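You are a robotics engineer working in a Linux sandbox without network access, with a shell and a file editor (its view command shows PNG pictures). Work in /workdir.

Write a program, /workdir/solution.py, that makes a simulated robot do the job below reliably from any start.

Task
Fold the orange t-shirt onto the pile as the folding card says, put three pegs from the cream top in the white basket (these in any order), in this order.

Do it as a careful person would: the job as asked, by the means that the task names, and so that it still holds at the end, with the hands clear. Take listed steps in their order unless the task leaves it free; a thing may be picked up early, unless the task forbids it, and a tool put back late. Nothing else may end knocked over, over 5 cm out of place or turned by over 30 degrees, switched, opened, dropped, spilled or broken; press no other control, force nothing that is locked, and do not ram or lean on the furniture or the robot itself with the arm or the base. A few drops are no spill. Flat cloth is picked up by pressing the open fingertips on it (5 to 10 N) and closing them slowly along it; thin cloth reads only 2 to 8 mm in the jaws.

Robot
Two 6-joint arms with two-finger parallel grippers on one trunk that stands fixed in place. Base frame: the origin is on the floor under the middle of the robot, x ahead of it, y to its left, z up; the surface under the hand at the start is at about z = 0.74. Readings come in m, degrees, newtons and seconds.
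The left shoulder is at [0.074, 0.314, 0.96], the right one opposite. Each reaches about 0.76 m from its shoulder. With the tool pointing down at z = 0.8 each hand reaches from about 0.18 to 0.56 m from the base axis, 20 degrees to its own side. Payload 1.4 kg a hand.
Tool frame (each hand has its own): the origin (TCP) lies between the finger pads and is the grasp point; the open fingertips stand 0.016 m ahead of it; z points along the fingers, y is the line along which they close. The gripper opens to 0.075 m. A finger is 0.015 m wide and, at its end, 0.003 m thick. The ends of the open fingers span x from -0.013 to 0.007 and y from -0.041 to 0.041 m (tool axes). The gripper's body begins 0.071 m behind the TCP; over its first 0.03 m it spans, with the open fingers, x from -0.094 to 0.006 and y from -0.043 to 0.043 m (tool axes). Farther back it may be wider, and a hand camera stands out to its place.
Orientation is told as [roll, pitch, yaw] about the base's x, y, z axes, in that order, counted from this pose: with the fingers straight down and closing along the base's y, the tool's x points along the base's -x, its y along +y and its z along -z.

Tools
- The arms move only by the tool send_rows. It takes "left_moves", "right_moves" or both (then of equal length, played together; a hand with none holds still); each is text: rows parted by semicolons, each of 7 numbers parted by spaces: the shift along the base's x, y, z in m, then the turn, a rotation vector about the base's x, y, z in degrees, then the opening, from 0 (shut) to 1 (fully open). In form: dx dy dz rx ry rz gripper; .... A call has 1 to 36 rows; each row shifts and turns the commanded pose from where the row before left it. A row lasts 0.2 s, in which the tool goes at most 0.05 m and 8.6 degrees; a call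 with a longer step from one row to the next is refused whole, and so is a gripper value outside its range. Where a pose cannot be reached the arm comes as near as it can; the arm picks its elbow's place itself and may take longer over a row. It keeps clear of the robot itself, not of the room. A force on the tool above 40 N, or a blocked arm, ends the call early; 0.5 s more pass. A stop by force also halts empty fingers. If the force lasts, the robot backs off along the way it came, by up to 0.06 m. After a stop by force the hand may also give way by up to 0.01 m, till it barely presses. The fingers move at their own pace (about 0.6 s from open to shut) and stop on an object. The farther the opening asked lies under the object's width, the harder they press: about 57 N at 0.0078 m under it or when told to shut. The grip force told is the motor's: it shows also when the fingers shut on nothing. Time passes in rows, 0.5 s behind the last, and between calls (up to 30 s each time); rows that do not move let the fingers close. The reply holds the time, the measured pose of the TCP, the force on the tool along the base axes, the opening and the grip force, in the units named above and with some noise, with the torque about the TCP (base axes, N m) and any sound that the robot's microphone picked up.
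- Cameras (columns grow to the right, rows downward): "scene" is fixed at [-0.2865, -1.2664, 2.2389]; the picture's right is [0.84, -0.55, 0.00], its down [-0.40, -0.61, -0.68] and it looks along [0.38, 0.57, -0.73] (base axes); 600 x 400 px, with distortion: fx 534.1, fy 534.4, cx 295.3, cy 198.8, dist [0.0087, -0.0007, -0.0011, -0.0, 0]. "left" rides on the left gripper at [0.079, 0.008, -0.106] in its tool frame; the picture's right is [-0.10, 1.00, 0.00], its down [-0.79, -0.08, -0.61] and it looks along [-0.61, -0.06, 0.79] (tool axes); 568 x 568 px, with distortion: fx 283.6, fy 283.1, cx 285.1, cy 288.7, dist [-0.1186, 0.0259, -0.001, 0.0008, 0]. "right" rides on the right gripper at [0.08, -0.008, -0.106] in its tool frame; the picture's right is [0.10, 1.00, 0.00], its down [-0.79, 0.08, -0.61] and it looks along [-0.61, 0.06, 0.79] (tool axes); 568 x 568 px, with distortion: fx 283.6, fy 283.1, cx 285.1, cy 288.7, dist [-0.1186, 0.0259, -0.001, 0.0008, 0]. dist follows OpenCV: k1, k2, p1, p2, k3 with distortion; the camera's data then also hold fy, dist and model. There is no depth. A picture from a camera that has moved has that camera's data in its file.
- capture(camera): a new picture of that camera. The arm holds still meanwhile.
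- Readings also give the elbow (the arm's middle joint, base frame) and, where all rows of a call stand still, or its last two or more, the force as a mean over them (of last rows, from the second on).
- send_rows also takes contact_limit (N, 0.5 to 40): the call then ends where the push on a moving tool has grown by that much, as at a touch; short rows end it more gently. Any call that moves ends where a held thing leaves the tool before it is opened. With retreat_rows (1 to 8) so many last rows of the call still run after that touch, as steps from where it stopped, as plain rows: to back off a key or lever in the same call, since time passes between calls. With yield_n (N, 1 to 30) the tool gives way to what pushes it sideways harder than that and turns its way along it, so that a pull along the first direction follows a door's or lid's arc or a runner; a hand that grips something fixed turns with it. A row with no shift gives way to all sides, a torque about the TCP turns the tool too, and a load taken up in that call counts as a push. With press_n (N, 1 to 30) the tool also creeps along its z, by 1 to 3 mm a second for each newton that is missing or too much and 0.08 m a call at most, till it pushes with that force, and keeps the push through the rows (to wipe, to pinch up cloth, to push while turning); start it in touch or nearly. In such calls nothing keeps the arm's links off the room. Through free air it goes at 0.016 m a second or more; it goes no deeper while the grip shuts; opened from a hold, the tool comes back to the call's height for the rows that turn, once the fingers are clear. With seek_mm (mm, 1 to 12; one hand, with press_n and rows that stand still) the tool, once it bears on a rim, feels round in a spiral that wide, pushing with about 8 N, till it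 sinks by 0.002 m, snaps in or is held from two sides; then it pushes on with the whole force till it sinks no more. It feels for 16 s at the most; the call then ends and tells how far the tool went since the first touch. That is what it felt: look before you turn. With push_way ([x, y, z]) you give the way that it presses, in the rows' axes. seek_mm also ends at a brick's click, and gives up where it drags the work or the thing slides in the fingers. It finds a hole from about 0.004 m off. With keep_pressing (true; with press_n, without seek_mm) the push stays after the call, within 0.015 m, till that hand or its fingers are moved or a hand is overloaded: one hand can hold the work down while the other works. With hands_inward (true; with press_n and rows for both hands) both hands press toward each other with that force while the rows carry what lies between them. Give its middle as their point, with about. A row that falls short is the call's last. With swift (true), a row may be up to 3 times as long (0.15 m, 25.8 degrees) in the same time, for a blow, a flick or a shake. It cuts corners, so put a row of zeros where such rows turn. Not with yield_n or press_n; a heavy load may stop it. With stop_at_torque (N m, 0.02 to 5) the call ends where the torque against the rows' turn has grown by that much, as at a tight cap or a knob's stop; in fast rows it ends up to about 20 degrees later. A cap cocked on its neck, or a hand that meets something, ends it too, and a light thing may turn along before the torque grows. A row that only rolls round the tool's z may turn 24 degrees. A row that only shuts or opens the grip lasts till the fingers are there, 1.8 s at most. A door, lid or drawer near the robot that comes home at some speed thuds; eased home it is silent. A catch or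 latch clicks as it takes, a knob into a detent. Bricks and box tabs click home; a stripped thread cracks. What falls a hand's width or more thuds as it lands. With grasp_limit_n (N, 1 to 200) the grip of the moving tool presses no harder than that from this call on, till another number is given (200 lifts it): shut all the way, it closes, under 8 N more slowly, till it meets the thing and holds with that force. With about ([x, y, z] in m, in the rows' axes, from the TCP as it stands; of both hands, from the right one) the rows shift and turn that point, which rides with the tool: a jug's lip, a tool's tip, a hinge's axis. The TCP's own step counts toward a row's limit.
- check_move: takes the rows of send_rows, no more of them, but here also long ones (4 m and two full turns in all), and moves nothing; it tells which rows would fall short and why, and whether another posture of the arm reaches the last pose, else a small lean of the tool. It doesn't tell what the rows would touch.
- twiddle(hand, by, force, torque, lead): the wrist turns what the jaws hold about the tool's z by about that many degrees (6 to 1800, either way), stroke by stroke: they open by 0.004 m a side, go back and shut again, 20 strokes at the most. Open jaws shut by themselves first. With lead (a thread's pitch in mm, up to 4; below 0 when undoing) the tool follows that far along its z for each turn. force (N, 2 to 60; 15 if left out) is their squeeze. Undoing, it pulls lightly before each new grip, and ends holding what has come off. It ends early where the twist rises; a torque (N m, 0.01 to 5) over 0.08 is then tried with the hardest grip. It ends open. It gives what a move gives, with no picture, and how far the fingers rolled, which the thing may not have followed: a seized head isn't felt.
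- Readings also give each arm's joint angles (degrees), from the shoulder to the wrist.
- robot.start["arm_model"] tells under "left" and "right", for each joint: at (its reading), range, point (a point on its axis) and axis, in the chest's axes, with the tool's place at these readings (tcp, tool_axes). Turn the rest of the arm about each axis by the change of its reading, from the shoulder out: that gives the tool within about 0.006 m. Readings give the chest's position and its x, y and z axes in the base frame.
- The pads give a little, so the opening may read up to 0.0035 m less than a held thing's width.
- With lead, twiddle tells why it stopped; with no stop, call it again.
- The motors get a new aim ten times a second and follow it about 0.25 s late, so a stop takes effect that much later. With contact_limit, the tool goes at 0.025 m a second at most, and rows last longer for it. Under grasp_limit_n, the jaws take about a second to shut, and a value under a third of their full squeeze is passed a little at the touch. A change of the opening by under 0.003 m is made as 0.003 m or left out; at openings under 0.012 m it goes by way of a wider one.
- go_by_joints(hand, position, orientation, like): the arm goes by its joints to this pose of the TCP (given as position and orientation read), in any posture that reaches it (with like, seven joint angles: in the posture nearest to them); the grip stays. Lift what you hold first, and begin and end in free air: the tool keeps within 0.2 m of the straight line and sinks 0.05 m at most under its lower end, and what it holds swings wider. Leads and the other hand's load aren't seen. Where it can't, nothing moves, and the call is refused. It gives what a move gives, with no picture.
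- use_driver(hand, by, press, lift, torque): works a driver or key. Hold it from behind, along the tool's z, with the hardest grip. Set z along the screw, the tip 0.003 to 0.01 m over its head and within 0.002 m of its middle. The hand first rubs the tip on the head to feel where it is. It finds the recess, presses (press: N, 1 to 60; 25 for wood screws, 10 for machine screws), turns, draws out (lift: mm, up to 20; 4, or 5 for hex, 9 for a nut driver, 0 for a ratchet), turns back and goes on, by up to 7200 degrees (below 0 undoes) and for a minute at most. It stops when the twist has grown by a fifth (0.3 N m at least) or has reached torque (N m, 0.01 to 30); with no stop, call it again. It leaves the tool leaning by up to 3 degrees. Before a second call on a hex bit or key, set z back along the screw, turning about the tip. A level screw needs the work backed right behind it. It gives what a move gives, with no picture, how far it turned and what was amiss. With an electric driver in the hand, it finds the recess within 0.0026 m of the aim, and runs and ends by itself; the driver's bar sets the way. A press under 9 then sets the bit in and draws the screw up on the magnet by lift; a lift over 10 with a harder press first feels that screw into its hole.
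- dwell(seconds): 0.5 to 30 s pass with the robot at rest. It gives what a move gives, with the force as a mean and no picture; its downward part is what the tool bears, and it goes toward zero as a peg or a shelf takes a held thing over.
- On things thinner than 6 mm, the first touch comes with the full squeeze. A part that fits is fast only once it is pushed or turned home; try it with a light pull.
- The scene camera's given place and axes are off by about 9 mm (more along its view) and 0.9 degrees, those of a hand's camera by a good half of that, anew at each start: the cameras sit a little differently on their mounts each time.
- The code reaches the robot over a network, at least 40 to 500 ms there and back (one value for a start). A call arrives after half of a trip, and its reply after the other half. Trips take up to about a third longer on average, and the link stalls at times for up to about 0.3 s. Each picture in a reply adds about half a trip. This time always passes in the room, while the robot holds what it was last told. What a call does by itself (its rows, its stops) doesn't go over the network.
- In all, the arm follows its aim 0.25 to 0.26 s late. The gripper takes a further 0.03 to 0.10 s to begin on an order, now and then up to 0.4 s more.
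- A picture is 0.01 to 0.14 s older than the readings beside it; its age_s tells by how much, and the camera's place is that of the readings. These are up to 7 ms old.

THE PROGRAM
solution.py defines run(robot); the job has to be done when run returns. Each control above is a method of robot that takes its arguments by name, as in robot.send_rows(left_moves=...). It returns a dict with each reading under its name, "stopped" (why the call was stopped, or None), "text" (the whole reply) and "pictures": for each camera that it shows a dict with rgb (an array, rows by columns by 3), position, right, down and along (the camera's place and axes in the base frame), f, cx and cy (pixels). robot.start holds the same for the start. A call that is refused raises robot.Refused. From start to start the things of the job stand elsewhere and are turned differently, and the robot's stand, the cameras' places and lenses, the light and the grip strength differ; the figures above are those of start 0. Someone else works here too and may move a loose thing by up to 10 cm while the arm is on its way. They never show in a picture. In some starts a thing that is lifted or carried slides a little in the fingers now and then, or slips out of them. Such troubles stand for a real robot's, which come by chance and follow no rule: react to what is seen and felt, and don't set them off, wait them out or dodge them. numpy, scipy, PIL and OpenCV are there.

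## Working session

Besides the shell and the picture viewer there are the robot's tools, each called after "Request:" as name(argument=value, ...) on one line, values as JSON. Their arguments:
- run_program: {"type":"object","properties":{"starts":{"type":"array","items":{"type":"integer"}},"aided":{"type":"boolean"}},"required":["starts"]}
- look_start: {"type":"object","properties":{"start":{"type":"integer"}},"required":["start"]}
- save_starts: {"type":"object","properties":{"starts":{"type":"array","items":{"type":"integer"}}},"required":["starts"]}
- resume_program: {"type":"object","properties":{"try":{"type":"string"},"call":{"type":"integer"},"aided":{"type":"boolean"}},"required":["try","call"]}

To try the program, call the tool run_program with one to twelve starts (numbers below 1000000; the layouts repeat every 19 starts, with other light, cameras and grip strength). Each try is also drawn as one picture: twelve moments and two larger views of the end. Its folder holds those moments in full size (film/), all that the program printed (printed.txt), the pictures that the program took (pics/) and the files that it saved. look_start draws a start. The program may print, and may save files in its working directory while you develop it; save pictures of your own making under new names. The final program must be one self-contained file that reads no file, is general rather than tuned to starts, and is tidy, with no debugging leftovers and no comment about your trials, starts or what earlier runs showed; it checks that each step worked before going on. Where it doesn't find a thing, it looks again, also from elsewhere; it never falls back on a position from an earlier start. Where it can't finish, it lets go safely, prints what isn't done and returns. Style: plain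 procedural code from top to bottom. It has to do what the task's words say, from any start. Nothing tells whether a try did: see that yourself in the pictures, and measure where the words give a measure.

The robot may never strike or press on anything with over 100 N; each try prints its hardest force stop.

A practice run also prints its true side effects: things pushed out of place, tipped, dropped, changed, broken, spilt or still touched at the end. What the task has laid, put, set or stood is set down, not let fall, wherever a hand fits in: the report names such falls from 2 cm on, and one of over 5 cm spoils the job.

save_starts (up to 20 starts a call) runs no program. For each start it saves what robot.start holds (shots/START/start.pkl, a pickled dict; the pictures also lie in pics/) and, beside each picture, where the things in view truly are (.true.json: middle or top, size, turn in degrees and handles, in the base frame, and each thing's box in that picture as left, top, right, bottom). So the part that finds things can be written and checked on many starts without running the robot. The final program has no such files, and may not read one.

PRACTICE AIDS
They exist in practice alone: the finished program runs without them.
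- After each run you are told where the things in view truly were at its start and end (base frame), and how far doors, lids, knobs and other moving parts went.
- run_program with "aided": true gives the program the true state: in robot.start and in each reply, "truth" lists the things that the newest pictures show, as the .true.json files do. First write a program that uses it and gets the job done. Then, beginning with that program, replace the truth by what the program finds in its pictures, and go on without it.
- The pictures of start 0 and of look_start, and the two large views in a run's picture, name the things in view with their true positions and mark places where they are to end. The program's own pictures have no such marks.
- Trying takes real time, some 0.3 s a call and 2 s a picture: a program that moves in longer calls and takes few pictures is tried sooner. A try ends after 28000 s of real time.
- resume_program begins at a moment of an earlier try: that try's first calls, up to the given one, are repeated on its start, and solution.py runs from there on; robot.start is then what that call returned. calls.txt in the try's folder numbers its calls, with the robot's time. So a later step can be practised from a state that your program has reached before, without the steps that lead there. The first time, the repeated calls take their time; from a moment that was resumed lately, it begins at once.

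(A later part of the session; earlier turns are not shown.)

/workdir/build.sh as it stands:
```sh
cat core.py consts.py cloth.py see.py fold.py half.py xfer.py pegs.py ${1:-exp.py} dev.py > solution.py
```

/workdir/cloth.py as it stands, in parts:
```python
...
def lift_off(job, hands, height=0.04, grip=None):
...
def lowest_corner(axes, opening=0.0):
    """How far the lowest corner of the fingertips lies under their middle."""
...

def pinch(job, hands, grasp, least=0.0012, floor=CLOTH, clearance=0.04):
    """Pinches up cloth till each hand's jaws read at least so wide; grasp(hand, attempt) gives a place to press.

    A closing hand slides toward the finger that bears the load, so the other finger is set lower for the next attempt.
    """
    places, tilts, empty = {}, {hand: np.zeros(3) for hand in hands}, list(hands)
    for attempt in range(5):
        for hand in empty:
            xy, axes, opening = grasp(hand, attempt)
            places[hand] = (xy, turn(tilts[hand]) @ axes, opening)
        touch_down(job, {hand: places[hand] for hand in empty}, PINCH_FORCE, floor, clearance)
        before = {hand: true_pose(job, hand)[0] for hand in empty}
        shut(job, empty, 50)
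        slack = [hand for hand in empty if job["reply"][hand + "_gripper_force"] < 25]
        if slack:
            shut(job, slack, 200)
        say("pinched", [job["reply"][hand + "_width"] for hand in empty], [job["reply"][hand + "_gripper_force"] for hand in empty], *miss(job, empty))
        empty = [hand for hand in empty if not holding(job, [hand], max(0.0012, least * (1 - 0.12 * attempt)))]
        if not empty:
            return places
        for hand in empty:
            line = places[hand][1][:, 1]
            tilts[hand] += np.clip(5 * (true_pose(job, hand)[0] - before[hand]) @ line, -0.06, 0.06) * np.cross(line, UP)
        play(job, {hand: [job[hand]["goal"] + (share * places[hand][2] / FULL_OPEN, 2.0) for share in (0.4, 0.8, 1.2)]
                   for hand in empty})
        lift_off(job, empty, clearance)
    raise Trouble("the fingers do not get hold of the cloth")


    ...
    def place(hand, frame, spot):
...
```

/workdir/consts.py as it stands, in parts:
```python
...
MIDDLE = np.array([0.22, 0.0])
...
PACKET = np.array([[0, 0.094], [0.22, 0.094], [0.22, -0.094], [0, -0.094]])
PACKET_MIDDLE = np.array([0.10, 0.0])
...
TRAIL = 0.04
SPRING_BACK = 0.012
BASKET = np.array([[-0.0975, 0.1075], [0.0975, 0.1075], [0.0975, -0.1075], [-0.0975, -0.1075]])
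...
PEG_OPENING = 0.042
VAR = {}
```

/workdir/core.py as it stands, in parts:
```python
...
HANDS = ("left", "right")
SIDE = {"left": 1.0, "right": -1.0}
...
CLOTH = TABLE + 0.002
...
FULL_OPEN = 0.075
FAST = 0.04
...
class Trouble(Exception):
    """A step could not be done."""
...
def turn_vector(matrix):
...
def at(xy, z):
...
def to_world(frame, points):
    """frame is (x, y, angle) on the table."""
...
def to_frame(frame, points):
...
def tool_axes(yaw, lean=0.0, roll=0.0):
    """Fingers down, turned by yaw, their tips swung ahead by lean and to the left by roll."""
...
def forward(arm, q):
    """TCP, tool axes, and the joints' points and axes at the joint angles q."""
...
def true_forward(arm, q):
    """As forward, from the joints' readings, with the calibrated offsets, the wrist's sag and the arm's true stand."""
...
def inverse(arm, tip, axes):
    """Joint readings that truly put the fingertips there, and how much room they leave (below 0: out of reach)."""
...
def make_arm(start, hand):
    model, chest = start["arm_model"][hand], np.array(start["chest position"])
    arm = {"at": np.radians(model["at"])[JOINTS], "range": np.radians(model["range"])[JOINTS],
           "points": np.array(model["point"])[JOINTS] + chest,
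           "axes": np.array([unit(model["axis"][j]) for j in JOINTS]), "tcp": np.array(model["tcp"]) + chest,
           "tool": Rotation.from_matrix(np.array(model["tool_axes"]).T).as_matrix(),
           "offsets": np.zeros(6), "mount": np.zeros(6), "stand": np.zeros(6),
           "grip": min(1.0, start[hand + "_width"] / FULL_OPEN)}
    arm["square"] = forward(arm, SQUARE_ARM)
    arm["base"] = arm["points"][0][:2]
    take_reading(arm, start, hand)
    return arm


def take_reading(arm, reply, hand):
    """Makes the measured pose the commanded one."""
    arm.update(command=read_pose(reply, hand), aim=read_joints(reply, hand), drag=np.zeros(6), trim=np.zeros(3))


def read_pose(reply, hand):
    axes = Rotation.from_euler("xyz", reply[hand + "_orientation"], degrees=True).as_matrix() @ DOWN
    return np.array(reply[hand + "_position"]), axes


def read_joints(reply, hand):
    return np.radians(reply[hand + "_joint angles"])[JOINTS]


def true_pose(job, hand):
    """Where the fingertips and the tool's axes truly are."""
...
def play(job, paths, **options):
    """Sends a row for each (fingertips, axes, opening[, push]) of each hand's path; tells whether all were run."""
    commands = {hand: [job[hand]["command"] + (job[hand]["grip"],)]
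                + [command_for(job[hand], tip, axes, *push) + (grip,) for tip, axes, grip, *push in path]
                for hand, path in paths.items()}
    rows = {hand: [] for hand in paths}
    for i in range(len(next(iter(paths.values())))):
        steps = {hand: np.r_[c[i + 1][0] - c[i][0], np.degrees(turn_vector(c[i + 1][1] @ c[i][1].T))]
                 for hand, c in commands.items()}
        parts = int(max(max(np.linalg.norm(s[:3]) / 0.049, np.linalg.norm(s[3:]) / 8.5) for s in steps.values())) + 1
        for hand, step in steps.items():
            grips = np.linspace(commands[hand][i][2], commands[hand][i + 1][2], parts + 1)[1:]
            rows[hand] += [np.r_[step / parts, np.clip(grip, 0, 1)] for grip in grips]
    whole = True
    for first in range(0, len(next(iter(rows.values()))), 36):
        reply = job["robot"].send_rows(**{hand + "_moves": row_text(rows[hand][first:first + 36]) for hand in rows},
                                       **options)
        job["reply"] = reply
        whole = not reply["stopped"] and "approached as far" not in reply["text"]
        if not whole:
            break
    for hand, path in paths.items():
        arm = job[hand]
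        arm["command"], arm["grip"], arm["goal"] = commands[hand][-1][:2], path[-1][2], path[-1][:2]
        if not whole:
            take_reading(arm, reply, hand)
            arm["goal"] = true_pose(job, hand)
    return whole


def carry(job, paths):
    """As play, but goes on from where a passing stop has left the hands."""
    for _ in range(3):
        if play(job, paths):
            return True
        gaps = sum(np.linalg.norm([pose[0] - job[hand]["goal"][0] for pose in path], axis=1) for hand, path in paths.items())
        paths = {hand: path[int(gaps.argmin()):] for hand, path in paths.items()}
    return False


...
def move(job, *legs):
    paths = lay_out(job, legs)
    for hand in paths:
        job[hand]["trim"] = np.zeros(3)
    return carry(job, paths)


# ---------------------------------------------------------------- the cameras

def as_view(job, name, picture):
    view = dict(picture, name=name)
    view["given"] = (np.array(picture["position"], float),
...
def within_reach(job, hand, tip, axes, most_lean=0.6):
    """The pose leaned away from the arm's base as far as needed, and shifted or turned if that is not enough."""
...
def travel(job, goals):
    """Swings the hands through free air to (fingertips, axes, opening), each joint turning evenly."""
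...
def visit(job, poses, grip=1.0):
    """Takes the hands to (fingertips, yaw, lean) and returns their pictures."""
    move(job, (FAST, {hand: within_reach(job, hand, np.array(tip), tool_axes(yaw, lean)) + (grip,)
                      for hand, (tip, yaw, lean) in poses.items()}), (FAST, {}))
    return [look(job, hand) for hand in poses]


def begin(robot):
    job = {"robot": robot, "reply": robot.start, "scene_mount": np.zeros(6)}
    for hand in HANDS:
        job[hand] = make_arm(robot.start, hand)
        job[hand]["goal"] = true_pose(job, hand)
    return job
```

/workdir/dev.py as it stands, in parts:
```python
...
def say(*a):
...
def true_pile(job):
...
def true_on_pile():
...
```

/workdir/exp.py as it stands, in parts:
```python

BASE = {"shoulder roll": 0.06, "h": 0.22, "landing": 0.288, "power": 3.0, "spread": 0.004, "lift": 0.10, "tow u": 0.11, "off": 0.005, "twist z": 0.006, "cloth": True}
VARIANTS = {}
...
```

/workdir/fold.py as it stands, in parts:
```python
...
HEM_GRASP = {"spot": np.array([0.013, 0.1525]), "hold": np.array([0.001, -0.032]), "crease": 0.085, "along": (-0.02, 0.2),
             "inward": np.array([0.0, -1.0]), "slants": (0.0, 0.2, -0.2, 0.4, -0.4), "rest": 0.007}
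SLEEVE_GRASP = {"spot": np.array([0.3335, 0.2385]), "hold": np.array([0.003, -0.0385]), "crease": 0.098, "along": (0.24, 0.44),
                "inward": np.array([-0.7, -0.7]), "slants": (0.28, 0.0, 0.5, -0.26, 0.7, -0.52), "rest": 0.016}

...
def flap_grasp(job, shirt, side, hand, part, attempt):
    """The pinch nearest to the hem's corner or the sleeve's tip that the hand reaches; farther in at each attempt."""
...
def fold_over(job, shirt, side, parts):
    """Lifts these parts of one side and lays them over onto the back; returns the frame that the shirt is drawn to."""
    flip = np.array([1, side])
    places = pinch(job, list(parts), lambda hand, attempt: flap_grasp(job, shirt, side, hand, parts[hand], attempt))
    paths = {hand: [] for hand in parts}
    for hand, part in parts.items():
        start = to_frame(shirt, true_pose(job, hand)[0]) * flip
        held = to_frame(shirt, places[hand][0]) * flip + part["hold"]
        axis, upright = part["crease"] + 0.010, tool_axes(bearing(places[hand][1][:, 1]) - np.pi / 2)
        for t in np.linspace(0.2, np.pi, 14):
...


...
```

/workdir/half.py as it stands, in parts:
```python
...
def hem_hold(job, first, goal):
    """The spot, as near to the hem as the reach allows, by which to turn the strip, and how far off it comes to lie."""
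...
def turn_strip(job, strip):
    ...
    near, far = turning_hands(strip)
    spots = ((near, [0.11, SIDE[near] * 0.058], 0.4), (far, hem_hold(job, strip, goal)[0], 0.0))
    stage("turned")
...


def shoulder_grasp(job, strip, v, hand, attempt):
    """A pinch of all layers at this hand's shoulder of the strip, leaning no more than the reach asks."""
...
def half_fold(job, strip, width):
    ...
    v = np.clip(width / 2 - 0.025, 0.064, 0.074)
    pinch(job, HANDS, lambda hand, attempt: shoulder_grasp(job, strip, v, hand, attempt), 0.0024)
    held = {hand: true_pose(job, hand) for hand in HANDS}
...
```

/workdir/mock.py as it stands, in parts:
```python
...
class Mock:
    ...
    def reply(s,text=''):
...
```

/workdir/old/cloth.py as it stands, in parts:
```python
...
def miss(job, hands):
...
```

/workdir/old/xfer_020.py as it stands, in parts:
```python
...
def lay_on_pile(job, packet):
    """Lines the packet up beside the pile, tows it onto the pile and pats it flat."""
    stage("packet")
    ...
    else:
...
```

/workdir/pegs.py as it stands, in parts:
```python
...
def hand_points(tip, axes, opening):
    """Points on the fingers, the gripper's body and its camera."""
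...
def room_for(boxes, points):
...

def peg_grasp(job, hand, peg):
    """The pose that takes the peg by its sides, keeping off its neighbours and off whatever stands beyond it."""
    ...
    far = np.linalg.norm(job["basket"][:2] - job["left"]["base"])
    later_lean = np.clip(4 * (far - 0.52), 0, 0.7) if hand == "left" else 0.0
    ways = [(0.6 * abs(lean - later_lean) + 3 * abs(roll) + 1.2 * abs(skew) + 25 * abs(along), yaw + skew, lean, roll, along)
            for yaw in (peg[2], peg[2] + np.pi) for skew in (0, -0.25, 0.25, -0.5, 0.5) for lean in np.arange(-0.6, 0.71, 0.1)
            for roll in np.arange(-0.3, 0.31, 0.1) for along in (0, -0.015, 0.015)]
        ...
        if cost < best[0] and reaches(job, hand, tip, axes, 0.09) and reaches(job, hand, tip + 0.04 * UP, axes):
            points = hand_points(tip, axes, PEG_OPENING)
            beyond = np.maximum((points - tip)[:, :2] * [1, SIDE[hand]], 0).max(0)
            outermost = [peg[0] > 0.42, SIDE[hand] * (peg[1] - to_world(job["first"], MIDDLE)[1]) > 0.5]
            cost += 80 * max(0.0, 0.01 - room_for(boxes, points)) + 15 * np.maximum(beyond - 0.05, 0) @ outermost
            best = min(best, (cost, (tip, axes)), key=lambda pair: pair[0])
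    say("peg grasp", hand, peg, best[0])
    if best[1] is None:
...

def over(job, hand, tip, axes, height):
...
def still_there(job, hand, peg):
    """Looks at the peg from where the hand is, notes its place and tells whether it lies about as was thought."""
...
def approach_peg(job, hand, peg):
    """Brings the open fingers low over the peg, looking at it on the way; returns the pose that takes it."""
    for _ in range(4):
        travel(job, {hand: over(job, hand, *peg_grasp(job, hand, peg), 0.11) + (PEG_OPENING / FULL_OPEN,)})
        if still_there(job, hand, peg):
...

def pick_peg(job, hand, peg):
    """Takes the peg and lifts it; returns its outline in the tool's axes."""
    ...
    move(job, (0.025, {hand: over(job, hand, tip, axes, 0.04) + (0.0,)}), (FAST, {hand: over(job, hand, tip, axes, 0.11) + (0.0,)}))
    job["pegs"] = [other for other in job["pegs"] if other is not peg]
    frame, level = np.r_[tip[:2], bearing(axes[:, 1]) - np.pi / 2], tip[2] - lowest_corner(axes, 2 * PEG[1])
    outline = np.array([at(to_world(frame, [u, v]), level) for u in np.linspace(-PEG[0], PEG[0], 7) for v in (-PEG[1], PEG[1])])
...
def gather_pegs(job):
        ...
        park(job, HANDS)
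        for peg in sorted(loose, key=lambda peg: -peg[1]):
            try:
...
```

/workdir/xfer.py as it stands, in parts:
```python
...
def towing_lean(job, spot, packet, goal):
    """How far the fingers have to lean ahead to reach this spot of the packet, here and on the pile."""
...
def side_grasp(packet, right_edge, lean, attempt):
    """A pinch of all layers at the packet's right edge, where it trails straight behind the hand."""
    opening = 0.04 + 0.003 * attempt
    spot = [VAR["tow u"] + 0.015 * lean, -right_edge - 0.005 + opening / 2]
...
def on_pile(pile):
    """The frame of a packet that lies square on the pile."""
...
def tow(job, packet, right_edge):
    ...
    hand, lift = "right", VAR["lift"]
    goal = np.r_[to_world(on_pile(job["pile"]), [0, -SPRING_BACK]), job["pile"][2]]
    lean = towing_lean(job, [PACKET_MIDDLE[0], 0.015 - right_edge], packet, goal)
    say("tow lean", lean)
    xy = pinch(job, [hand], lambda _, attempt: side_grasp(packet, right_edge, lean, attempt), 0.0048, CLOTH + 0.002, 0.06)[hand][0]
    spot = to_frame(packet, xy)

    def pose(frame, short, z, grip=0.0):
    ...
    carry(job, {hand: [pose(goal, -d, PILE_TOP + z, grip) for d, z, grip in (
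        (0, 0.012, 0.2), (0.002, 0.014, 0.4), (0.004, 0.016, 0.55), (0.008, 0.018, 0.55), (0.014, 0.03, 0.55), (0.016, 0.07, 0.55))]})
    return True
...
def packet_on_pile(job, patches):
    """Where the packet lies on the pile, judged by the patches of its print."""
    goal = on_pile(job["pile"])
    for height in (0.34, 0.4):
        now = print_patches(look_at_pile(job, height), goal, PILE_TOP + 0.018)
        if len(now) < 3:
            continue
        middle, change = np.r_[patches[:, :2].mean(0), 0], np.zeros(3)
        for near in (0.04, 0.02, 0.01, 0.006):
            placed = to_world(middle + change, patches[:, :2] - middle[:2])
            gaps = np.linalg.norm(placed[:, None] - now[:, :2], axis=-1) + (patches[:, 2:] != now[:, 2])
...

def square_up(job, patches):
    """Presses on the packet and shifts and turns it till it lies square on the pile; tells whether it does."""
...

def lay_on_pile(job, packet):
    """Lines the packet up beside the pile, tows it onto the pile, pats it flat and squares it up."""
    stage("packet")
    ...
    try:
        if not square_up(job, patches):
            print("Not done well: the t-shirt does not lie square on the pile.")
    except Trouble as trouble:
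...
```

```bash
cd /workdir && grep -h "blocked" runs/021_start43/say.txt | head -3 | cut -c1-400; grep -h "approached as far" runs/021_start51/say.txt | head -3 | cut -c1-700
python3 - <<'E'
import re
def sub(f,a,b,n=1):
    s=open(f).read(); assert s.count(a)>=1,(f,a); open(f,'w').write(s.replace(a,b) if n==0 else s.replace(a,b,n))
# 2. command resync
sub('core.py','''"offsets": np.zeros(6), "mount": np.zeros(6), "stand": np.zeros(6),
''','''"offsets": np.zeros(6), "mount": np.zeros(6), "stand": np.zeros(6), "astray": False,
''')
sub('core.py','''        whole = not reply["stopped"] and "approached as far" not in reply["text"]
        if not whole:
            break
''','''        astray = "approached as far" in reply["text"] or "blocked" in (reply["stopped"] or "")
        whole = not reply["stopped"] and not astray
        if not whole:
            break
''')
sub('core.py','''            take_reading(arm, reply, hand)
            arm["goal"] = true_pose(job, hand)
    return whole
''','''            take_reading(arm, reply, hand)
            arm["goal"], arm["astray"] = true_pose(job, hand), arm["astray"] or astray
    return whole


def find_commands(job, hands):
    """After a call that fell short, reckons the commanded poses anew from where the hands rest in free air."""
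    for hand in hands:
        arm = job[hand]
        if arm["astray"]:
            say("astray", *miss(job, [hand]))
            arm["aim"], arm["goal"], arm["astray"] = read_joints(job["reply"], hand), true_pose(job, hand), False
            arm["command"] = forward(arm, arm["aim"] + arm["drag"])[:2]
''')
sub('core.py','''        if play(job, paths):
            return True
        gaps''','''        if play(job, paths):
            return True
        if "blocked" in (job["reply"]["stopped"] or ""):
            break
        gaps''')
sub('core.py','''        job[hand]["trim"] = np.zeros(3)
    return carry(job, paths)


def visit''','''        job[hand]["trim"] = np.zeros(3)
    if not carry(job, paths):
        return False
    find_commands(job, goals)
    return True


def visit''')
sub('core.py','''    move(job, (FAST, {hand: within_reach(job, hand, np.array(tip), tool_axes(yaw, lean)) + (grip,)
                      for hand, (tip, yaw, lean) in poses.items()}), (FAST, {}))
''','''    if move(job, (FAST, {hand: within_reach(job, hand, np.array(tip), tool_axes(yaw, lean)) + (grip,)
                         for hand, (tip, yaw, lean) in poses.items()}), (FAST, {})):
        find_commands(job, poses)
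''')
sub('core.py','''"scene_mount": np.zeros(6)}''','''"scene_mount": np.zeros(6), "tried": []}''')
# 1. turn hold
sub('half.py','''((near, [0.11, SIDE[near] * 0.058], 0.4), (far, hem_hold(job, strip, goal)[0], 0.0))''','''((near, [0.055, -SIDE[near] * 0.04], 0.5), (far, hem_hold(job, strip, goal)[0], 0.15))''')
# 5. per-hand least
sub('cloth.py','''def pinch(job, hands, grasp, least=0.0012, floor=CLOTH, clearance=0.04):
    """Pinches up cloth till each hand's jaws read at least so wide; grasp(hand, attempt) gives a place to press.
''','''def pinch(job, least, grasp, floor=CLOTH, clearance=0.04):
    """Pinches up cloth till the jaws read as wide as least asks of each hand; grasp(hand, attempt) gives a place to press.
''')
sub('cloth.py','''{hand: np.zeros(3) for hand in hands}, list(hands)''','''{hand: np.zeros(3) for hand in least}, list(least)''')
sub('cloth.py','''max(0.0012, least * (1 - 0.12 * attempt))''','''max(0.0012, least[hand] * (1 - 0.12 * attempt))''')
sub('fold.py','''"rest": 0.007}''','''"rest": 0.007,
             "least": 0.002}''')
sub('fold.py','''"rest": 0.016}''','''"rest": 0.016,
                "least": 0.0012}''')
sub('fold.py','''places = pinch(job, list(parts), lambda hand, attempt: flap_grasp(job, shirt, side, hand, parts[hand], attempt))''','''places = pinch(job, {hand: part["least"] for hand, part in parts.items()},
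                   lambda hand, attempt: flap_grasp(job, shirt, side, hand, parts[hand], attempt))''')
sub('half.py','''pinch(job, HANDS, lambda hand, attempt: shoulder_grasp(job, strip, v, hand, attempt), 0.0024)''','''pinch(job, dict.fromkeys(HANDS, 0.0024), lambda hand, attempt: shoulder_grasp(job, strip, v, hand, attempt))''')
E
grep -h "pinched" runs/02[01]_*/say.txt | cut -c1-60 | paste - - - - | head -40
```

```text
  #150 send_rows [] t=264.0 wall=1690 stop=stopped in row 2 (left hand): the arm was blocked (forearm on something outside); the commanded pose is now the measured one | l [0.4424, 0.416, 0.845] F[1.1, -2.2, -1.4] w0.0415 0.1
  #152 send_rows [] t=265.9 wall=1693 stop=stopped in row 2 (left hand): the arm was blocked; the commanded pose is now the measured one | l [0.4497, 0.4172, 0.8351] F[0.9, -0.1, -1.1] w0.0415 0.1
  #153 send_rows [] t=267.3 wall=1695 stop=stopped in row 3 (left hand): the arm was blocked; the commanded pose is now the measured one | l [0.4573, 0.421, 0.8203] F[-1.2, -0.7, -0.8] w0.0415 0.1
  #56 send_rows [] t=89.0 wall=576 stop=None | l [0.3518, -0.0749, 0.7652] F[4.1, 0.3, 6.8] w0.0081 0.1 | r [0.5717, -0.0641, 0.763] F[-1.8, -2.5, 6.3] w0.0076 0.1 right hand out of reach, approached as far as the arm can: row 1 (row 1: the arm would meet the other arm; short by 0.005 m and 1.0 degrees)
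  #57 send_rows [] t=89.9 wall=586 stop=None | l [0.3516, -0.0752, 0.7657] F[4.5, -0.6, 4.7] w0.0081 0.0 | r [0.562, -0.0633, 0.7643] F[8.2, 1.8, 2.0] w0.0076 0.0 left hand out of reach, approached as far as the arm can: row 1 (row 1: the arm would meet the other arm; short by 0.025 m and 1.0 degrees)
pinched [0.0022, 0.0024] [51.1, 50.8] l [ 4.1 -5.8  0.7] rot	pinched [0.0, 0.0047] [39.6, 9.8] l [-6.7  0.5 -2. ] rot [-1	pinched [0.0024] [46.7] l [-6.5  3.  -1.7] rot [-1.8 -1.5 -1	pinched [0.0, 0.0033] [28.9, 51.0] l [0. 0. 0.] rot [0. 0. 0
pinched [0.0] [39.0] l [-21.2   7.   -1.3] rot [ 5.1  0.8 -3	pinched [0.0015] [48.6] l [-14.8   4.4  -1.3] rot [ 3.8  0.6	pinched [0.0062] [11.9] l [-8.9  3.5 -1.4] rot [ 2.5  0.7 -0	pinched [0.0047] [50.7] r [-1.3  4.3  0.4] rot [-2.9  1.6 -0
pinched [0.0049] [50.7] r [-2.   6.1  0.7] rot [-3.4  1.1 -0	pinched [0.0031, 0.0022] [50.2, 15.4] l [ 8.1 -1.9 -0.6] rot	pinched [0.0034, 0.0022] [19.5, 49.6] l [ 2.9 -0.7  0.5] rot	pinched [0.0, 0.002] [24.5, 45.1] l [-16.4   0.1  -3.1] rot 
pinched [0.0, 0.0022] [34.2, 50.0] l [-14.6   0.8  -3.4] rot	pinched [0.0, 0.0042] [38.3, 50.4] l [-17.3   1.5  -3.6] rot	pinched [0.0] [33.9] l [-8.8  2.5 -3.1] rot [2.2 1.4 0.1]	pinched [0.0026, 0.0022] [56.2, 56.4] l [ 6.5 -1.7 -1.4] rot
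pinched [0.0026, 0.0029] [54.8, 55.9] l [-2.5  2.2 -1.4] rot	pinched [0.0022, 0.0] [56.2, 15.2] l [1.  4.5 0.2] rot [-0.8	pinched [0.0045, 0.0] [51.9, 0.4] l [-5.4  2.9 -0.7] rot [-0	pinched [0.0019] [56.0] r [ 7.2 -2.2 -0.2] rot [ 1.2  0.3 -1
pinched [0.0032] [56.1] r [-2.5  1.1 -2.3] rot [-0.   1.9 -1	pinched [0.0038] [56.2] r [-5.   3.  -1.9] rot [ 0.   2.4 -1	pinched [0.0038] [51.4] r [-3.9  5.3 -2.1] rot [ 0.7  2.3 -1	pinched [0.0024, 0.0028] [50.3, 49.8] l [-1.8 -0.  -0.2] rot
pinched [0.0018, 0.0032] [49.8, 50.0] l [-12.4  -0.1  -2.3] 	pinched [0.0028, 0.004] [50.2, 49.7] l [ 1.7 -1.6  0.9] rot 	pinched [0.006] [49.8] r [0.8 4.1 0.6] rot [-1.3  1.  -0.2]	pinched [0.0026, 0.0032] [50.3, 55.0] l [ 6.4 -2.   0.3] rot
pinched [0.002, 0.0032] [54.5, 55.3] l [-14.7  -0.6  -3.1] r	pinched [0.0, 0.0035] [39.0, 55.2] l [ 6.5 -0.8  0.3] rot [-	pinched [0.0026] [55.0] l [3.  0.7 0.9] rot [ 0.1  0.4 -0.7]	pinched [0.0052] [55.1] r [ 0.7  1.8 -0.5] rot [-1.   0.4 -0
pinched [0.002, 0.0023] [56.3, 49.0] l [-0.2  2.3 -1.8] rot 	pinched [0.0023, 0.0031] [55.7, 53.1] l [-5.  -1.6 -0.4] rot	pinched [0.0027, 0.0039] [55.7, 56.6] l [ 2.8  0.7 -0.6] rot	pinched [0.0059] [50.7] r [1.7 4.4 2. ] rot [-1.2  0.2 -0.6]
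pinched [0.0032, 0.0035] [49.8, 5.7] l [ 6.3 -1.6 -1.2] rot 	pinched [0.0041, 0.002] [17.6, 46.7] l [0.8 1.6 0.3] rot [-0	pinched [0.0026, 0.0029] [50.1, 50.9] l [ 0.3  2.3 -2.9] rot	pinched [0.0041] [49.9] r [-3.4  3.4 -0.5] rot [-1.6  1.1 -0
pinched [0.0041] [49.7] r [-1.3  5.2 -0.9] rot [-1.9  1.3 -0	pinched [0.0041] [49.7] r [-4.6  7.  -0.6] rot [-0.7  1.6 -0	pinched [0.003, 0.002] [53.2, 56.4] l [ 6.4 -2.2 -2. ] rot [	pinched [0.0027, 0.0023] [55.8, 56.1] l [-5.3  4.1 -2. ] rot
pinched [0.0042, 0.0033] [51.5, 56.1] l [ 4.8  6.2 -1.8] rot	pinched [0.0042] [56.4] r [-2.4  4.  -0. ] rot [-1.3  0.8 -0	pinched [0.0042] [47.8] r [-3.2  6.1 -0.6] rot [-1.6  1.2  0	pinched [0.004] [50.5] r [-3.6  4.  -1.1] rot [-1.4  1.4 -0.
pinched [0.0022, 0.002] [57.4, 46.5] l [5.5 1.7 0.5] rot [-1	pinched [0.0017, 0.002] [53.3, 59.8] l [-4.1  3.9 -2.2] rot 	pinched [0.0017, 0.0] [58.4, 32.0] l [-15.2   1.7  -2.4] rot	pinched [0.0042, 0.0022] [46.4, 50.0] l [ 7.   3.1 -0.8] rot
pinched [0.0045] [46.2] r [-0.5  5.8 -2. ] rot [-1.7  0.9 -0	pinched [0.0045] [60.1] r [-1.7  4.3 -2.1] rot [-1.7  1.4 -0	pinched [0.0027, 0.0024] [49.9, 49.9] l [2.1 0.6 0.1] rot [-	pinched [0.0019, 0.003] [50.3, 49.8] l [-12.2  -0.9  -3.2] r
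pinched [0.0027, 0.0038] [49.5, 49.9] l [ 2.8 -2.6 -0.1] rot	pinched [0.0065] [37.8] r [1.5 4.4 0.5] rot [-1.3  1.1 -0.1]	pinched [0.0028, 0.0025] [48.4, 48.5] l [-1.1  3.2 -1.6] rot	pinched [0.0017, 0.0031] [55.8, 59.8] l [-10.4  -0.6  -1.4] 
pinched [0.0, 0.0028] [38.6, 60.3] l [-6.8 -0.1 -2. ] rot [-	pinched [0.0031] [60.1] l [-2.9 -1.4 -1.6] rot [-3.4  1.6  0	pinched [0.0036] [56.0] r [-2.2  3.8  0.5] rot [-4.6  1.   0	pinched [0.0039] [60.1] r [-2.1  5.1  1.6] rot [-4.4  0.9  0
pinched [0.0053] [55.7] r [-4.2  1.7  0.2] rot [-3.   1.2 -0	pinched [0.0027, 0.0024] [58.3, 57.5] l [ 4.   1.  -0.1] rot	pinched [0.0032, 0.0015] [50.5, 57.5] l [-3.   0.1 -1.2] rot	pinched [0.0034, 0.0032] [57.8, 57.8] l [ 3.9  3.4 -0.1] rot
pinched [0.0053] [52.3] r [2.  5.  2.2] rot [-1.9 -0.4 -0.4]			
```

```bash
cd /workdir && python3 - <<'E'
def sub(f,a,b,n=1):
    s=open(f).read(); assert s.count(a)>=1,(f,a); open(f,'w').write(s.replace(a,b) if n==0 else s.replace(a,b,n))
sub('core.py','''astray = "approached as far" in reply["text"] or "blocked" in (reply["stopped"] or "")''','''astray = "approached as far" in reply["text"]''')
# tow
sub('xfer.py','''opening = 0.04 + 0.003 * attempt''','''opening = min(VAR["opening"] + 0.006 * attempt, 0.066)''')
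sub('xfer.py','''    goal = np.r_[to_world(on_pile(job["pile"]), [0, -SPRING_BACK]), job["pile"][2]]
    lean = towing_lean(job, [PACKET_MIDDLE[0], 0.015 - right_edge], packet, goal)
    say("tow lean", lean)
    xy = pinch(job, [hand], lambda _, attempt: side_grasp(packet, right_edge, lean, attempt), 0.0048, CLOTH + 0.002, 0.06)[hand][0]
    spot = to_frame(packet, xy)
''','''    lean = towing_lean(job, [PACKET_MIDDLE[0], 0.02 - right_edge], packet, on_pile(job["pile"]))
    say("tow lean", lean)
    xy, _, opening = pinch(job, {hand: 0.0048}, lambda _, attempt: side_grasp(packet, right_edge, lean, attempt),
                           CLOTH + 0.002, 0.06)[hand]
    spot = to_frame(packet, xy)
    goal = np.r_[to_world(on_pile(job["pile"]), [0, opening / 2 - SPRING_BACK]), job["pile"][2]]
''')
sub('consts.py','SPRING_BACK = 0.012','SPRING_BACK = 0.027')
sub('xfer.py','''(0, 0.012, 0.2), (0.002, 0.014, 0.4), (0.004, 0.016, 0.55), (0.008, 0.018, 0.55), (0.014, 0.03, 0.55), (0.016, 0.07, 0.55))]})''','''(0, 0.012, 0.2), (0.002, 0.014, 0.4), (0.004, 0.016, 0.6), (0.008, 0.018, 0.6), (0.014, 0.03, 0.6), (0.016, 0.07, 0.6))]})''')
s=open('xfer.py').read()
i=s.index('def square_up'); j=s.index('def lay_on_pile')
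s=s[:i]+s[j:]
i=s.index('    try:\n        if not square_up')
s=s[:i]+'''    goal = on_pile(job["pile"])
    try:
        packet = packet_on_pile(job, patches)
        off = np.abs(to_frame(goal, to_world(packet, PACKET)) - PACKET).max()
        say("SQUARE", round(off * 1000), (to_frame(goal, to_world(packet, PACKET_MIDDLE)) - PACKET_MIDDLE) * 1000, (packet[2] - goal[2]) * 1000, "true", true_on_pile(), "pile", (true_pile(job) - job["pile"]) * 1000)
    except Trouble as trouble:
        say("TROUBLE", trouble)
'''
s=s.replace('tows it onto the pile, pats it flat and squares it up.','tows it onto the pile and pats it flat.')
open('xfer.py','w').write(s)
# pegs
sub('pegs.py','''            points = hand_points(tip, axes, PEG_OPENING)
            beyond = np.maximum((points - tip)[:, :2] * [1, SIDE[hand]], 0).max(0)
            outermost = [peg[0] > 0.42, SIDE[hand] * (peg[1] - to_world(job["first"], MIDDLE)[1]) > 0.5]
            cost += 80 * max(0.0, 0.01 - room_for(boxes, points)) + 15 * np.maximum(beyond - 0.05, 0) @ outermost
''','''            points = hand_points(tip, axes, PEG_OPENING)
            wrist = np.array([tip - 0.182 * axes[:, 2], true_forward(job[hand], inverse(job[hand], tip, axes)[0])[2][3]])
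            beyond = [np.maximum((part - tip)[:, :2] * [1, SIDE[hand]] - slack, 0).max(0) for part, slack in ((points, 0.05), (wrist, 0.02))]
            cost += (80 * max(0.0, 0.01 - room_for(boxes, points)) + (15 * beyond[0] + 30 * beyond[1]) @ outermost
                     + sum(max(0.0, 1.5 - 3 * np.linalg.norm(turn_vector(axes @ tried.T))) for tried in tried_at(job, peg)))
''')
sub('pegs.py','''    later_lean = np.clip(4 * (far - 0.52), 0, 0.7) if hand == "left" else 0.0
''','''    later_lean = np.clip(4 * (far - 0.52), 0, 0.7) if hand == "left" else 0.0
    outermost = [peg[0] > 0.42, SIDE[hand] * (peg[1] - to_world(job["first"], MIDDLE)[1]) > 0.5]
''')
sub('pegs.py','''def peg_grasp(job''','''def tried_at(job, peg):
    """The tool's axes in the grasps that have failed at this place."""
    return [axes for tip, axes in job["tried"] if np.linalg.norm(tip[:2] - peg[:2]) < 0.04]


def peg_grasp(job''')
s=open('pegs.py').read()
i=s.index('    for _ in range(4):\n        travel(job, {hand: over(job, hand, *peg_grasp'); j=s.index('def pick_peg')
s=s[:i]+'''    grip = (PEG_OPENING / FULL_OPEN,)
    for _ in range(4):
        tip, axes = peg_grasp(job, hand, peg)
        if not travel(job, {hand: over(job, hand, tip, axes, 0.11) + grip}):
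            job["tried"].append((tip, axes))
        elif still_there(job, hand, peg):
            (tip, axes), before = peg_grasp(job, hand, peg), peg.copy()
            job["tried"].append((tip, axes))
            if (travel(job, {hand: over(job, hand, tip, axes, 0.08) + grip})
                    and move(job, (0.03, {hand: over(job, hand, tip, axes, 0.04) + grip})) and still_there(job, hand, peg)):
                return tip + at(peg - before, lowest_corner(axes, PEG_OPENING)), axes
            lift_off(job, [hand], 0.07)
    raise Trouble("the hand does not get to a peg")


'''+s[j:]
s=s.replace('''    job["pegs"] = [other for other in job["pegs"] if other is not peg]
    frame''','''    job["pegs"], job["tried"] = [other for other in job["pegs"] if other is not peg], job["tried"][:-1]
    frame''')
s=s.replace('key=lambda peg: -peg[1]):','key=lambda peg: (len(tried_at(job, peg)), -peg[1])):')
open('pegs.py','w').write(s)
sub('exp.py',', "off": 0.005, "twist z": 0.006',', "opening": 0.052')
E
sh build.sh && (G='peg grasp|folding place' python3 mock.py 0 1 2 3 4 5 6 7 8 9 > /tmp/m1.txt 2>&1 & G='peg grasp|folding place' python3 mock.py 10 11 12 13 14 15 16 17 18 > /tmp/m2.txt 2>&1; wait); grep -hv "^peg grasp\|^folding" /tmp/m1.txt /tmp/m2.txt | cut -c1-260
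```

```text
start 0 t 248.9 cpu 23 {'turned.arms': -40, 'packet.arms': -27, 'staged.arms': -22, 'pegs.table': 2} SHORT {}
start 1 t 263.4 cpu 30 {'turned.arms': -39, 'packet.arms': -30, 'staged.arms': -15, 'pegs.table': 2} SHORT {('near', 'fold_over', 'left'): 6}
start 2 t 269.5 cpu 32 {'turned.arms': -38, 'packet.arms': -29, 'staged.arms': -21, 'pegs.table': -13} SHORT {('near', 'fold_over', 'left'): 6, ('turned', 'half_fold', 'left'): 6, ('done', 'pat', 'right'): 10}
start 3 t 256.5 cpu 18 {'turned.arms': -40, 'packet.arms': -28, 'staged.arms': -23, 'pegs.table': 3} SHORT {('near', 'fold_over', 'right'): 12}
start 4 t 257.4 cpu 29 {'turned.arms': -39, 'packet.arms': -27, 'staged.arms': -22, 'pegs.white ba': 4} SHORT {}
start 5 t 272.5 cpu 37 {'turned.arms': -40, 'packet.arms': -28, 'staged.arms': -22, 'pegs.table': -12} SHORT {('near', 'fold_over', 'right'): 6}
start 6 t 254.3 cpu 21 {'turned.arms': -37, 'packet.arms': -35, 'staged.arms': -29} SHORT {}
start 7 t 253.7 cpu 23 {'turned.arms': -37, 'turned.table': 1, 'packet.arms': -24, 'staged.arms': -12} SHORT {('done', 'pat', 'right'): 45}
start 8 t 248.3 cpu 22 {'turned.arms': -40, 'packet.arms': -28, 'staged.arms': -23, 'pegs.folding ': -3} SHORT {('near', 'fold_over', 'right'): 12}
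start 9 t 267.6 cpu 27 {'turned.arms': -39, 'packet.arms': -28, 'staged.arms': -21} SHORT {}
start 10 t 268.1 cpu 28 {'turned.arms': -39, 'packet.arms': -28, 'staged.arms': -23, 'pegs.table': -3} SHORT {('near', 'fold_over', 'left'): 6}
start 11 t 252.9 cpu 20 {'turned.arms': -37, 'packet.arms': -28, 'staged.arms': -14, 'pegs.white ba': -11} SHORT {}
start 12 t 264.7 cpu 37 {'turned.arms': -39, 'packet.arms': -33, 'staged.arms': -24, 'pegs.table': -9} SHORT {}
start 13 t 260.7 cpu 20 {'turned.arms': -40, 'packet.arms': -33, 'staged.arms': -25} SHORT {}
start 14 t 252.8 cpu 21 {'far.white ba': 3, 'turned.arms': -39, 'packet.arms': -30, 'staged.arms': -20} SHORT {('done', 'pat', 'right'): 45}
start 15 t 250.1 cpu 19 {'turned.arms': -39, 'packet.arms': -27, 'staged.arms': -21} SHORT {}
start 16 t 264.7 cpu 22 {'turned.arms': -37, 'packet.arms': -32, 'staged.arms': -24} SHORT {}
start 17 t 254.2 cpu 21 {'turned.arms': -39, 'packet.arms': -31, 'staged.arms': -17} SHORT {}
start 18 t 251.2 cpu 28 {'turned.arms': -40, 'packet.arms': -29, 'staged.arms': -23, 'pegs.table': 2} SHORT {}
```

```bash
cd /workdir && grep -h "^peg grasp" /tmp/mock_start5/say.txt | cut -c1-100; sed -i 's/^VARIANTS = .*/VARIANTS = {64: {"opening": 0.058}, 32: {"opening": 0.058}, 50: {"opening": 0.058}}/' exp.py && sh build.sh
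```

```text
peg grasp left [0.431  0.439  2.8274] 0.3268339830556144
peg grasp left [0.431  0.439  2.8274] 0.3268339830556144
peg grasp left [0.44   0.153  0.9948] 2.331468351712829e-16
peg grasp left [0.44   0.153  0.9948] 2.331468351712829e-16
peg grasp right [ 0.249 -0.604  0.192] 0.9855807042774163
peg grasp right [ 0.249 -0.604  0.192] 0.9855807042774163
peg grasp left [0.3    0.     0.8954] 2.331468351712829e-16
peg grasp left [0.3    0.     0.8954] 2.331468351712829e-16
```

Request:
run_program(starts=[62,64,28,32,21,50], aided=true)

```text
start 62: the program ran to its end; ended at 362 s after 191 calls; force stops 0; side effects: none; picture: runs/022_start62/film.png
truly, at the start (base frame, m): orange t-shirt middle [0.465, -0.242, 0.742], its own corners (two of the hem, then the upper outer ends) [[0.309, -0.002, 0.742], [0.642, -0.018, 0.742], [0.711, -0.368, 0.743], [0.207, -0.344, 0.743]], the middle of its top edge [0.455, -0.444, 0.742], 100% lying open; peg middle [0.44, 0.153, 0.746], turned 57.0 degrees; white basket top [0.76, 0.244, 0.744], turned 2.0 degrees; peg middle [0.249, -0.604, 0.746], turned 11.0 degrees; peg middle [0.431, 0.439, 0.746], turned 162.0 degrees
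truly, at the end (base frame, m): orange t-shirt middle [0.447, -0.615, 0.794], its own corners (two of the hem, then the upper outer ends) [[0.503, -0.577, 0.789], [0.5, -0.609, 0.793], [0.503, -0.649, 0.794], [0.497, -0.554, 0.791]], the middle of its top edge [0.55, -0.577, 0.783], 28% lying open; peg middle [0.706, 0.289, 0.75], turned -179.0 degrees; white basket top [0.758, 0.244, 0.744], turned 2.0 degrees; peg middle [0.722, 0.256, 0.75], turned -2.0 degrees; peg middle [0.73, 0.272, 0.751], turned 179.0 degrees; folded orange t-shirt middle [0.454, -0.613, 0.771], turned -77.0 degrees; folded orange t-shirt middle [0.453, -0.603, 0.75], turned -80.0 degrees

start 64: the program ran to its end; ended at 310 s after 179 calls; force stops 0; side effects: none; picture: runs/022_start64/film.png
truly, at the start (base frame, m): orange t-shirt middle [0.564, -0.191, 0.742], its own corners (two of the hem, then the upper outer ends) [[0.444, 0.068, 0.742], [0.771, 0.005, 0.742], [0.79, -0.352, 0.743], [0.294, -0.256, 0.743]], the middle of its top edge [0.525, -0.39, 0.742], 100% lying open; peg middle [0.373, -0.571, 0.746], turned 114.0 degrees; white basket top [0.552, 0.199, 0.744], turned -75.0 degrees; peg middle [0.348, 0.297, 0.746], turned -174.0 degrees; peg middle [0.34, 0.18, 0.746], turned 50.0 degrees; folded orange t-shirt middle [0.556, -0.583, 0.771], turned -80.0 degrees; folded orange t-shirt middle [0.555, -0.574, 0.75], turned -82.0 degrees; blue scrap tray middle [0.38, -0.81, 0.751], turned -90.0 degrees; white basket middle [0.552, 0.199, 0.765], turned -75.0 degrees
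truly, at the end (base frame, m): orange t-shirt middle [0.555, -0.583, 0.794], its own corners (two of the hem, then the upper outer ends) [[0.597, -0.541, 0.793], [0.612, -0.621, 0.791], [0.607, -0.531, 0.785], [0.615, -0.613, 0.794]], the middle of its top edge [0.662, -0.559, 0.783], 29% lying open; peg middle [0.514, 0.217, 0.75], turned 170.0 degrees; white basket top [0.55, 0.2, 0.744], turned -75.0 degrees; peg middle [0.519, 0.167, 0.75], turned -17.0 degrees; peg middle [0.594, 0.185, 0.75], turned -101.0 degrees; white basket middle [0.55, 0.2, 0.765], turned -75.0 degrees; folded orange t-shirt middle [0.556, -0.584, 0.771], turned -80.0 degrees; folded orange t-shirt middle [0.555, -0.574, 0.75], turned -82.0 degrees

start 28: the program ran to its end; ended at 371 s after 180 calls; force stops 0; side effects: none; picture: runs/022_start28/film.png
truly, at the start (base frame, m): orange t-shirt middle [0.464, -0.291, 0.742], its own corners (two of the hem, then the upper outer ends) [[0.332, -0.038, 0.742], [0.662, -0.086, 0.742], [0.697, -0.441, 0.743], [0.198, -0.369, 0.743]], the middle of its top edge [0.435, -0.492, 0.742], 100% lying open; peg middle [0.325, 0.187, 0.746], turned 14.0 degrees; peg middle [0.361, 0.283, 0.746], turned -129.0 degrees; peg middle [0.268, -0.806, 0.746], turned -33.0 degrees; folded orange t-shirt middle [0.431, -0.646, 0.771], turned -95.0 degrees; folded orange t-shirt middle [0.429, -0.647, 0.75], turned -98.0 degrees; blue scrap tray middle [0.28, -0.91, 0.751], turned -90.0 degrees
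truly, at the end (base frame, m): orange t-shirt middle [0.427, -0.658, 0.794], its own corners (two of the hem, then the upper outer ends) [[0.504, -0.612, 0.791], [0.482, -0.697, 0.792], [0.486, -0.707, 0.793], [0.457, -0.654, 0.806]], the middle of its top edge [0.538, -0.67, 0.783], 29% lying open; peg middle [0.659, 0.2, 0.75], turned 171.0 degrees; white basket top [0.713, 0.192, 0.744], turned -161.0 degrees; peg middle [0.676, 0.151, 0.75], turned 12.0 degrees; peg middle [0.666, 0.2, 0.762], turned -8.0 degrees; folded orange t-shirt middle [0.431, -0.646, 0.771], turned -95.0 degrees; folded orange t-shirt middle [0.429, -0.647, 0.75], turned -98.0 degrees

start 32: the program ran to its end; ended at 305 s after 183 calls; force stops 0; side effects: none; picture: runs/022_start32/film.png
truly, at the start (base frame, m): orange t-shirt middle [0.464, -0.129, 0.742], its own corners (two of the hem, then the upper outer ends) [[0.66, -0.337, 0.742], [0.33, -0.381, 0.742], [0.199, -0.049, 0.743], [0.699, 0.018, 0.743]], the middle of its top edge [0.437, 0.072, 0.742], 100% lying open; peg middle [0.236, 0.353, 0.746], turned 96.0 degrees; white basket top [0.479, 0.278, 0.744], turned -71.0 degrees; peg middle [0.292, -0.524, 0.746], turned -60.0 degrees; peg middle [0.58, 0.479, 0.746], turned -53.0 degrees; folded orange t-shirt middle [0.474, -0.547, 0.771], turned -93.0 degrees; folded orange t-shirt middle [0.472, -0.546, 0.75], turned -95.0 degrees; white basket middle [0.479, 0.278, 0.765], turned -71.0 degrees; blue scrap tray middle [0.28, -0.76, 0.751], turned -90.0 degrees
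truly, at the end (base frame, m): orange t-shirt middle [0.466, -0.519, 0.79], its own corners (two of the hem, then the upper outer ends) [[0.54, -0.437, 0.767], [0.524, -0.56, 0.79], [0.514, -0.558, 0.794], [0.446, -0.374, 0.745]], the middle of its top edge [0.575, -0.536, 0.783], 31% lying open; peg middle [0.471, 0.288, 0.75], turned 176.0 degrees; white basket top [0.48, 0.283, 0.744], turned -72.0 degrees; peg middle [0.45, 0.242, 0.75], turned 171.0 degrees; peg middle [0.496, 0.33, 0.75], turned 4.0 degrees; white basket middle [0.48, 0.283, 0.765], turned -72.0 degrees; folded orange t-shirt middle [0.474, -0.547, 0.771], turned -92.0 degrees; folded orange t-shirt middle [0.472, -0.547, 0.75], turned -95.0 degrees; blue scrap tray middle [0.28, -0.76, 0.751], turned -90.0 degrees

start 21: the program ran to its end; ended at 336 s after 186 calls; force stops 0; side effects: none; picture: runs/022_start21/film.png
truly, at the start (base frame, m): orange t-shirt middle [0.465, -0.279, 0.742], its own corners (two of the hem, then the upper outer ends) [[0.622, -0.518, 0.742], [0.289, -0.503, 0.742], [0.218, -0.153, 0.743], [0.722, -0.175, 0.743]], the middle of its top edge [0.474, -0.076, 0.742], 100% lying open; peg middle [0.271, -0.639, 0.746], turned -20.0 degrees; white basket top [0.717, 0.04, 0.744], turned -107.0 degrees; peg middle [0.444, 0.275, 0.746], turned 43.0 degrees; peg middle [0.324, 0.097, 0.746], turned -136.0 degrees
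truly, at the end (base frame, m): orange t-shirt middle [0.482, -0.641, 0.792], its own corners (two of the hem, then the upper outer ends) [[0.55, -0.637, 0.794], [0.522, -0.692, 0.79], [0.528, -0.619, 0.799], [0.537, -0.563, 0.781]], the middle of its top edge [0.583, -0.684, 0.783], 30% lying open; peg middle [0.682, 0.069, 0.75], turned -16.0 degrees; white basket top [0.715, 0.04, 0.744], turned -108.0 degrees; peg middle [0.663, 0.028, 0.75], turned 156.0 degrees; peg middle [0.679, 0.086, 0.751], turned 168.0 degrees; folded orange t-shirt middle [0.476, -0.659, 0.771], turned -103.0 degrees; folded orange t-shirt middle [0.474, -0.657, 0.75], turned -106.0 degrees

start 50: the program ran to its end; ended at 399 s after 217 calls; force stops 0; side effects: none; picture: runs/022_start50/film.png
truly, at the start (base frame, m): orange t-shirt middle [0.515, -0.129, 0.742], its own corners (two of the hem, then the upper outer ends) [[0.687, -0.356, 0.742], [0.354, -0.365, 0.742], [0.26, -0.02, 0.743], [0.764, -0.008, 0.743]], the middle of its top edge [0.51, 0.074, 0.742], 100% lying open; peg middle [0.302, -0.567, 0.746], turned 100.0 degrees; white basket top [0.774, 0.462, 0.744], turned 83.0 degrees; peg middle [0.459, 0.412, 0.746], turned -123.0 degrees; peg middle [0.37, 0.468, 0.746], turned 174.0 degrees; folded orange t-shirt middle [0.495, -0.55, 0.771], turned -92.0 degrees; folded orange t-shirt middle [0.493, -0.549, 0.75], turned -95.0 degrees; blue scrap tray middle [0.33, -0.76, 0.751], turned -90.0 degrees
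truly, at the end (base frame, m): orange t-shirt middle [0.502, -0.538, 0.79], its own corners (two of the hem, then the upper outer ends) [[0.564, -0.502, 0.791], [0.537, -0.585, 0.79], [0.55, -0.521, 0.788], [0.525, -0.446, 0.746]], the middle of its top edge [0.605, -0.554, 0.783], 31% lying open; peg middle [0.74, 0.427, 0.75], turned -168.0 degrees; white basket top [0.774, 0.462, 0.744], turned 83.0 degrees; peg middle [0.743, 0.441, 0.751], turned -170.0 degrees; peg middle [0.751, 0.458, 0.751], turned 9.0 degrees; folded orange t-shirt middle [0.495, -0.551, 0.771], turned -92.0 degrees; folded orange t-shirt middle [0.494, -0.55, 0.75], turned -95.0 degrees; blue scrap tray middle [0.33, -0.76, 0.751], turned -90.0 degrees
Trying again: a peg has slipped out of the fingers
```

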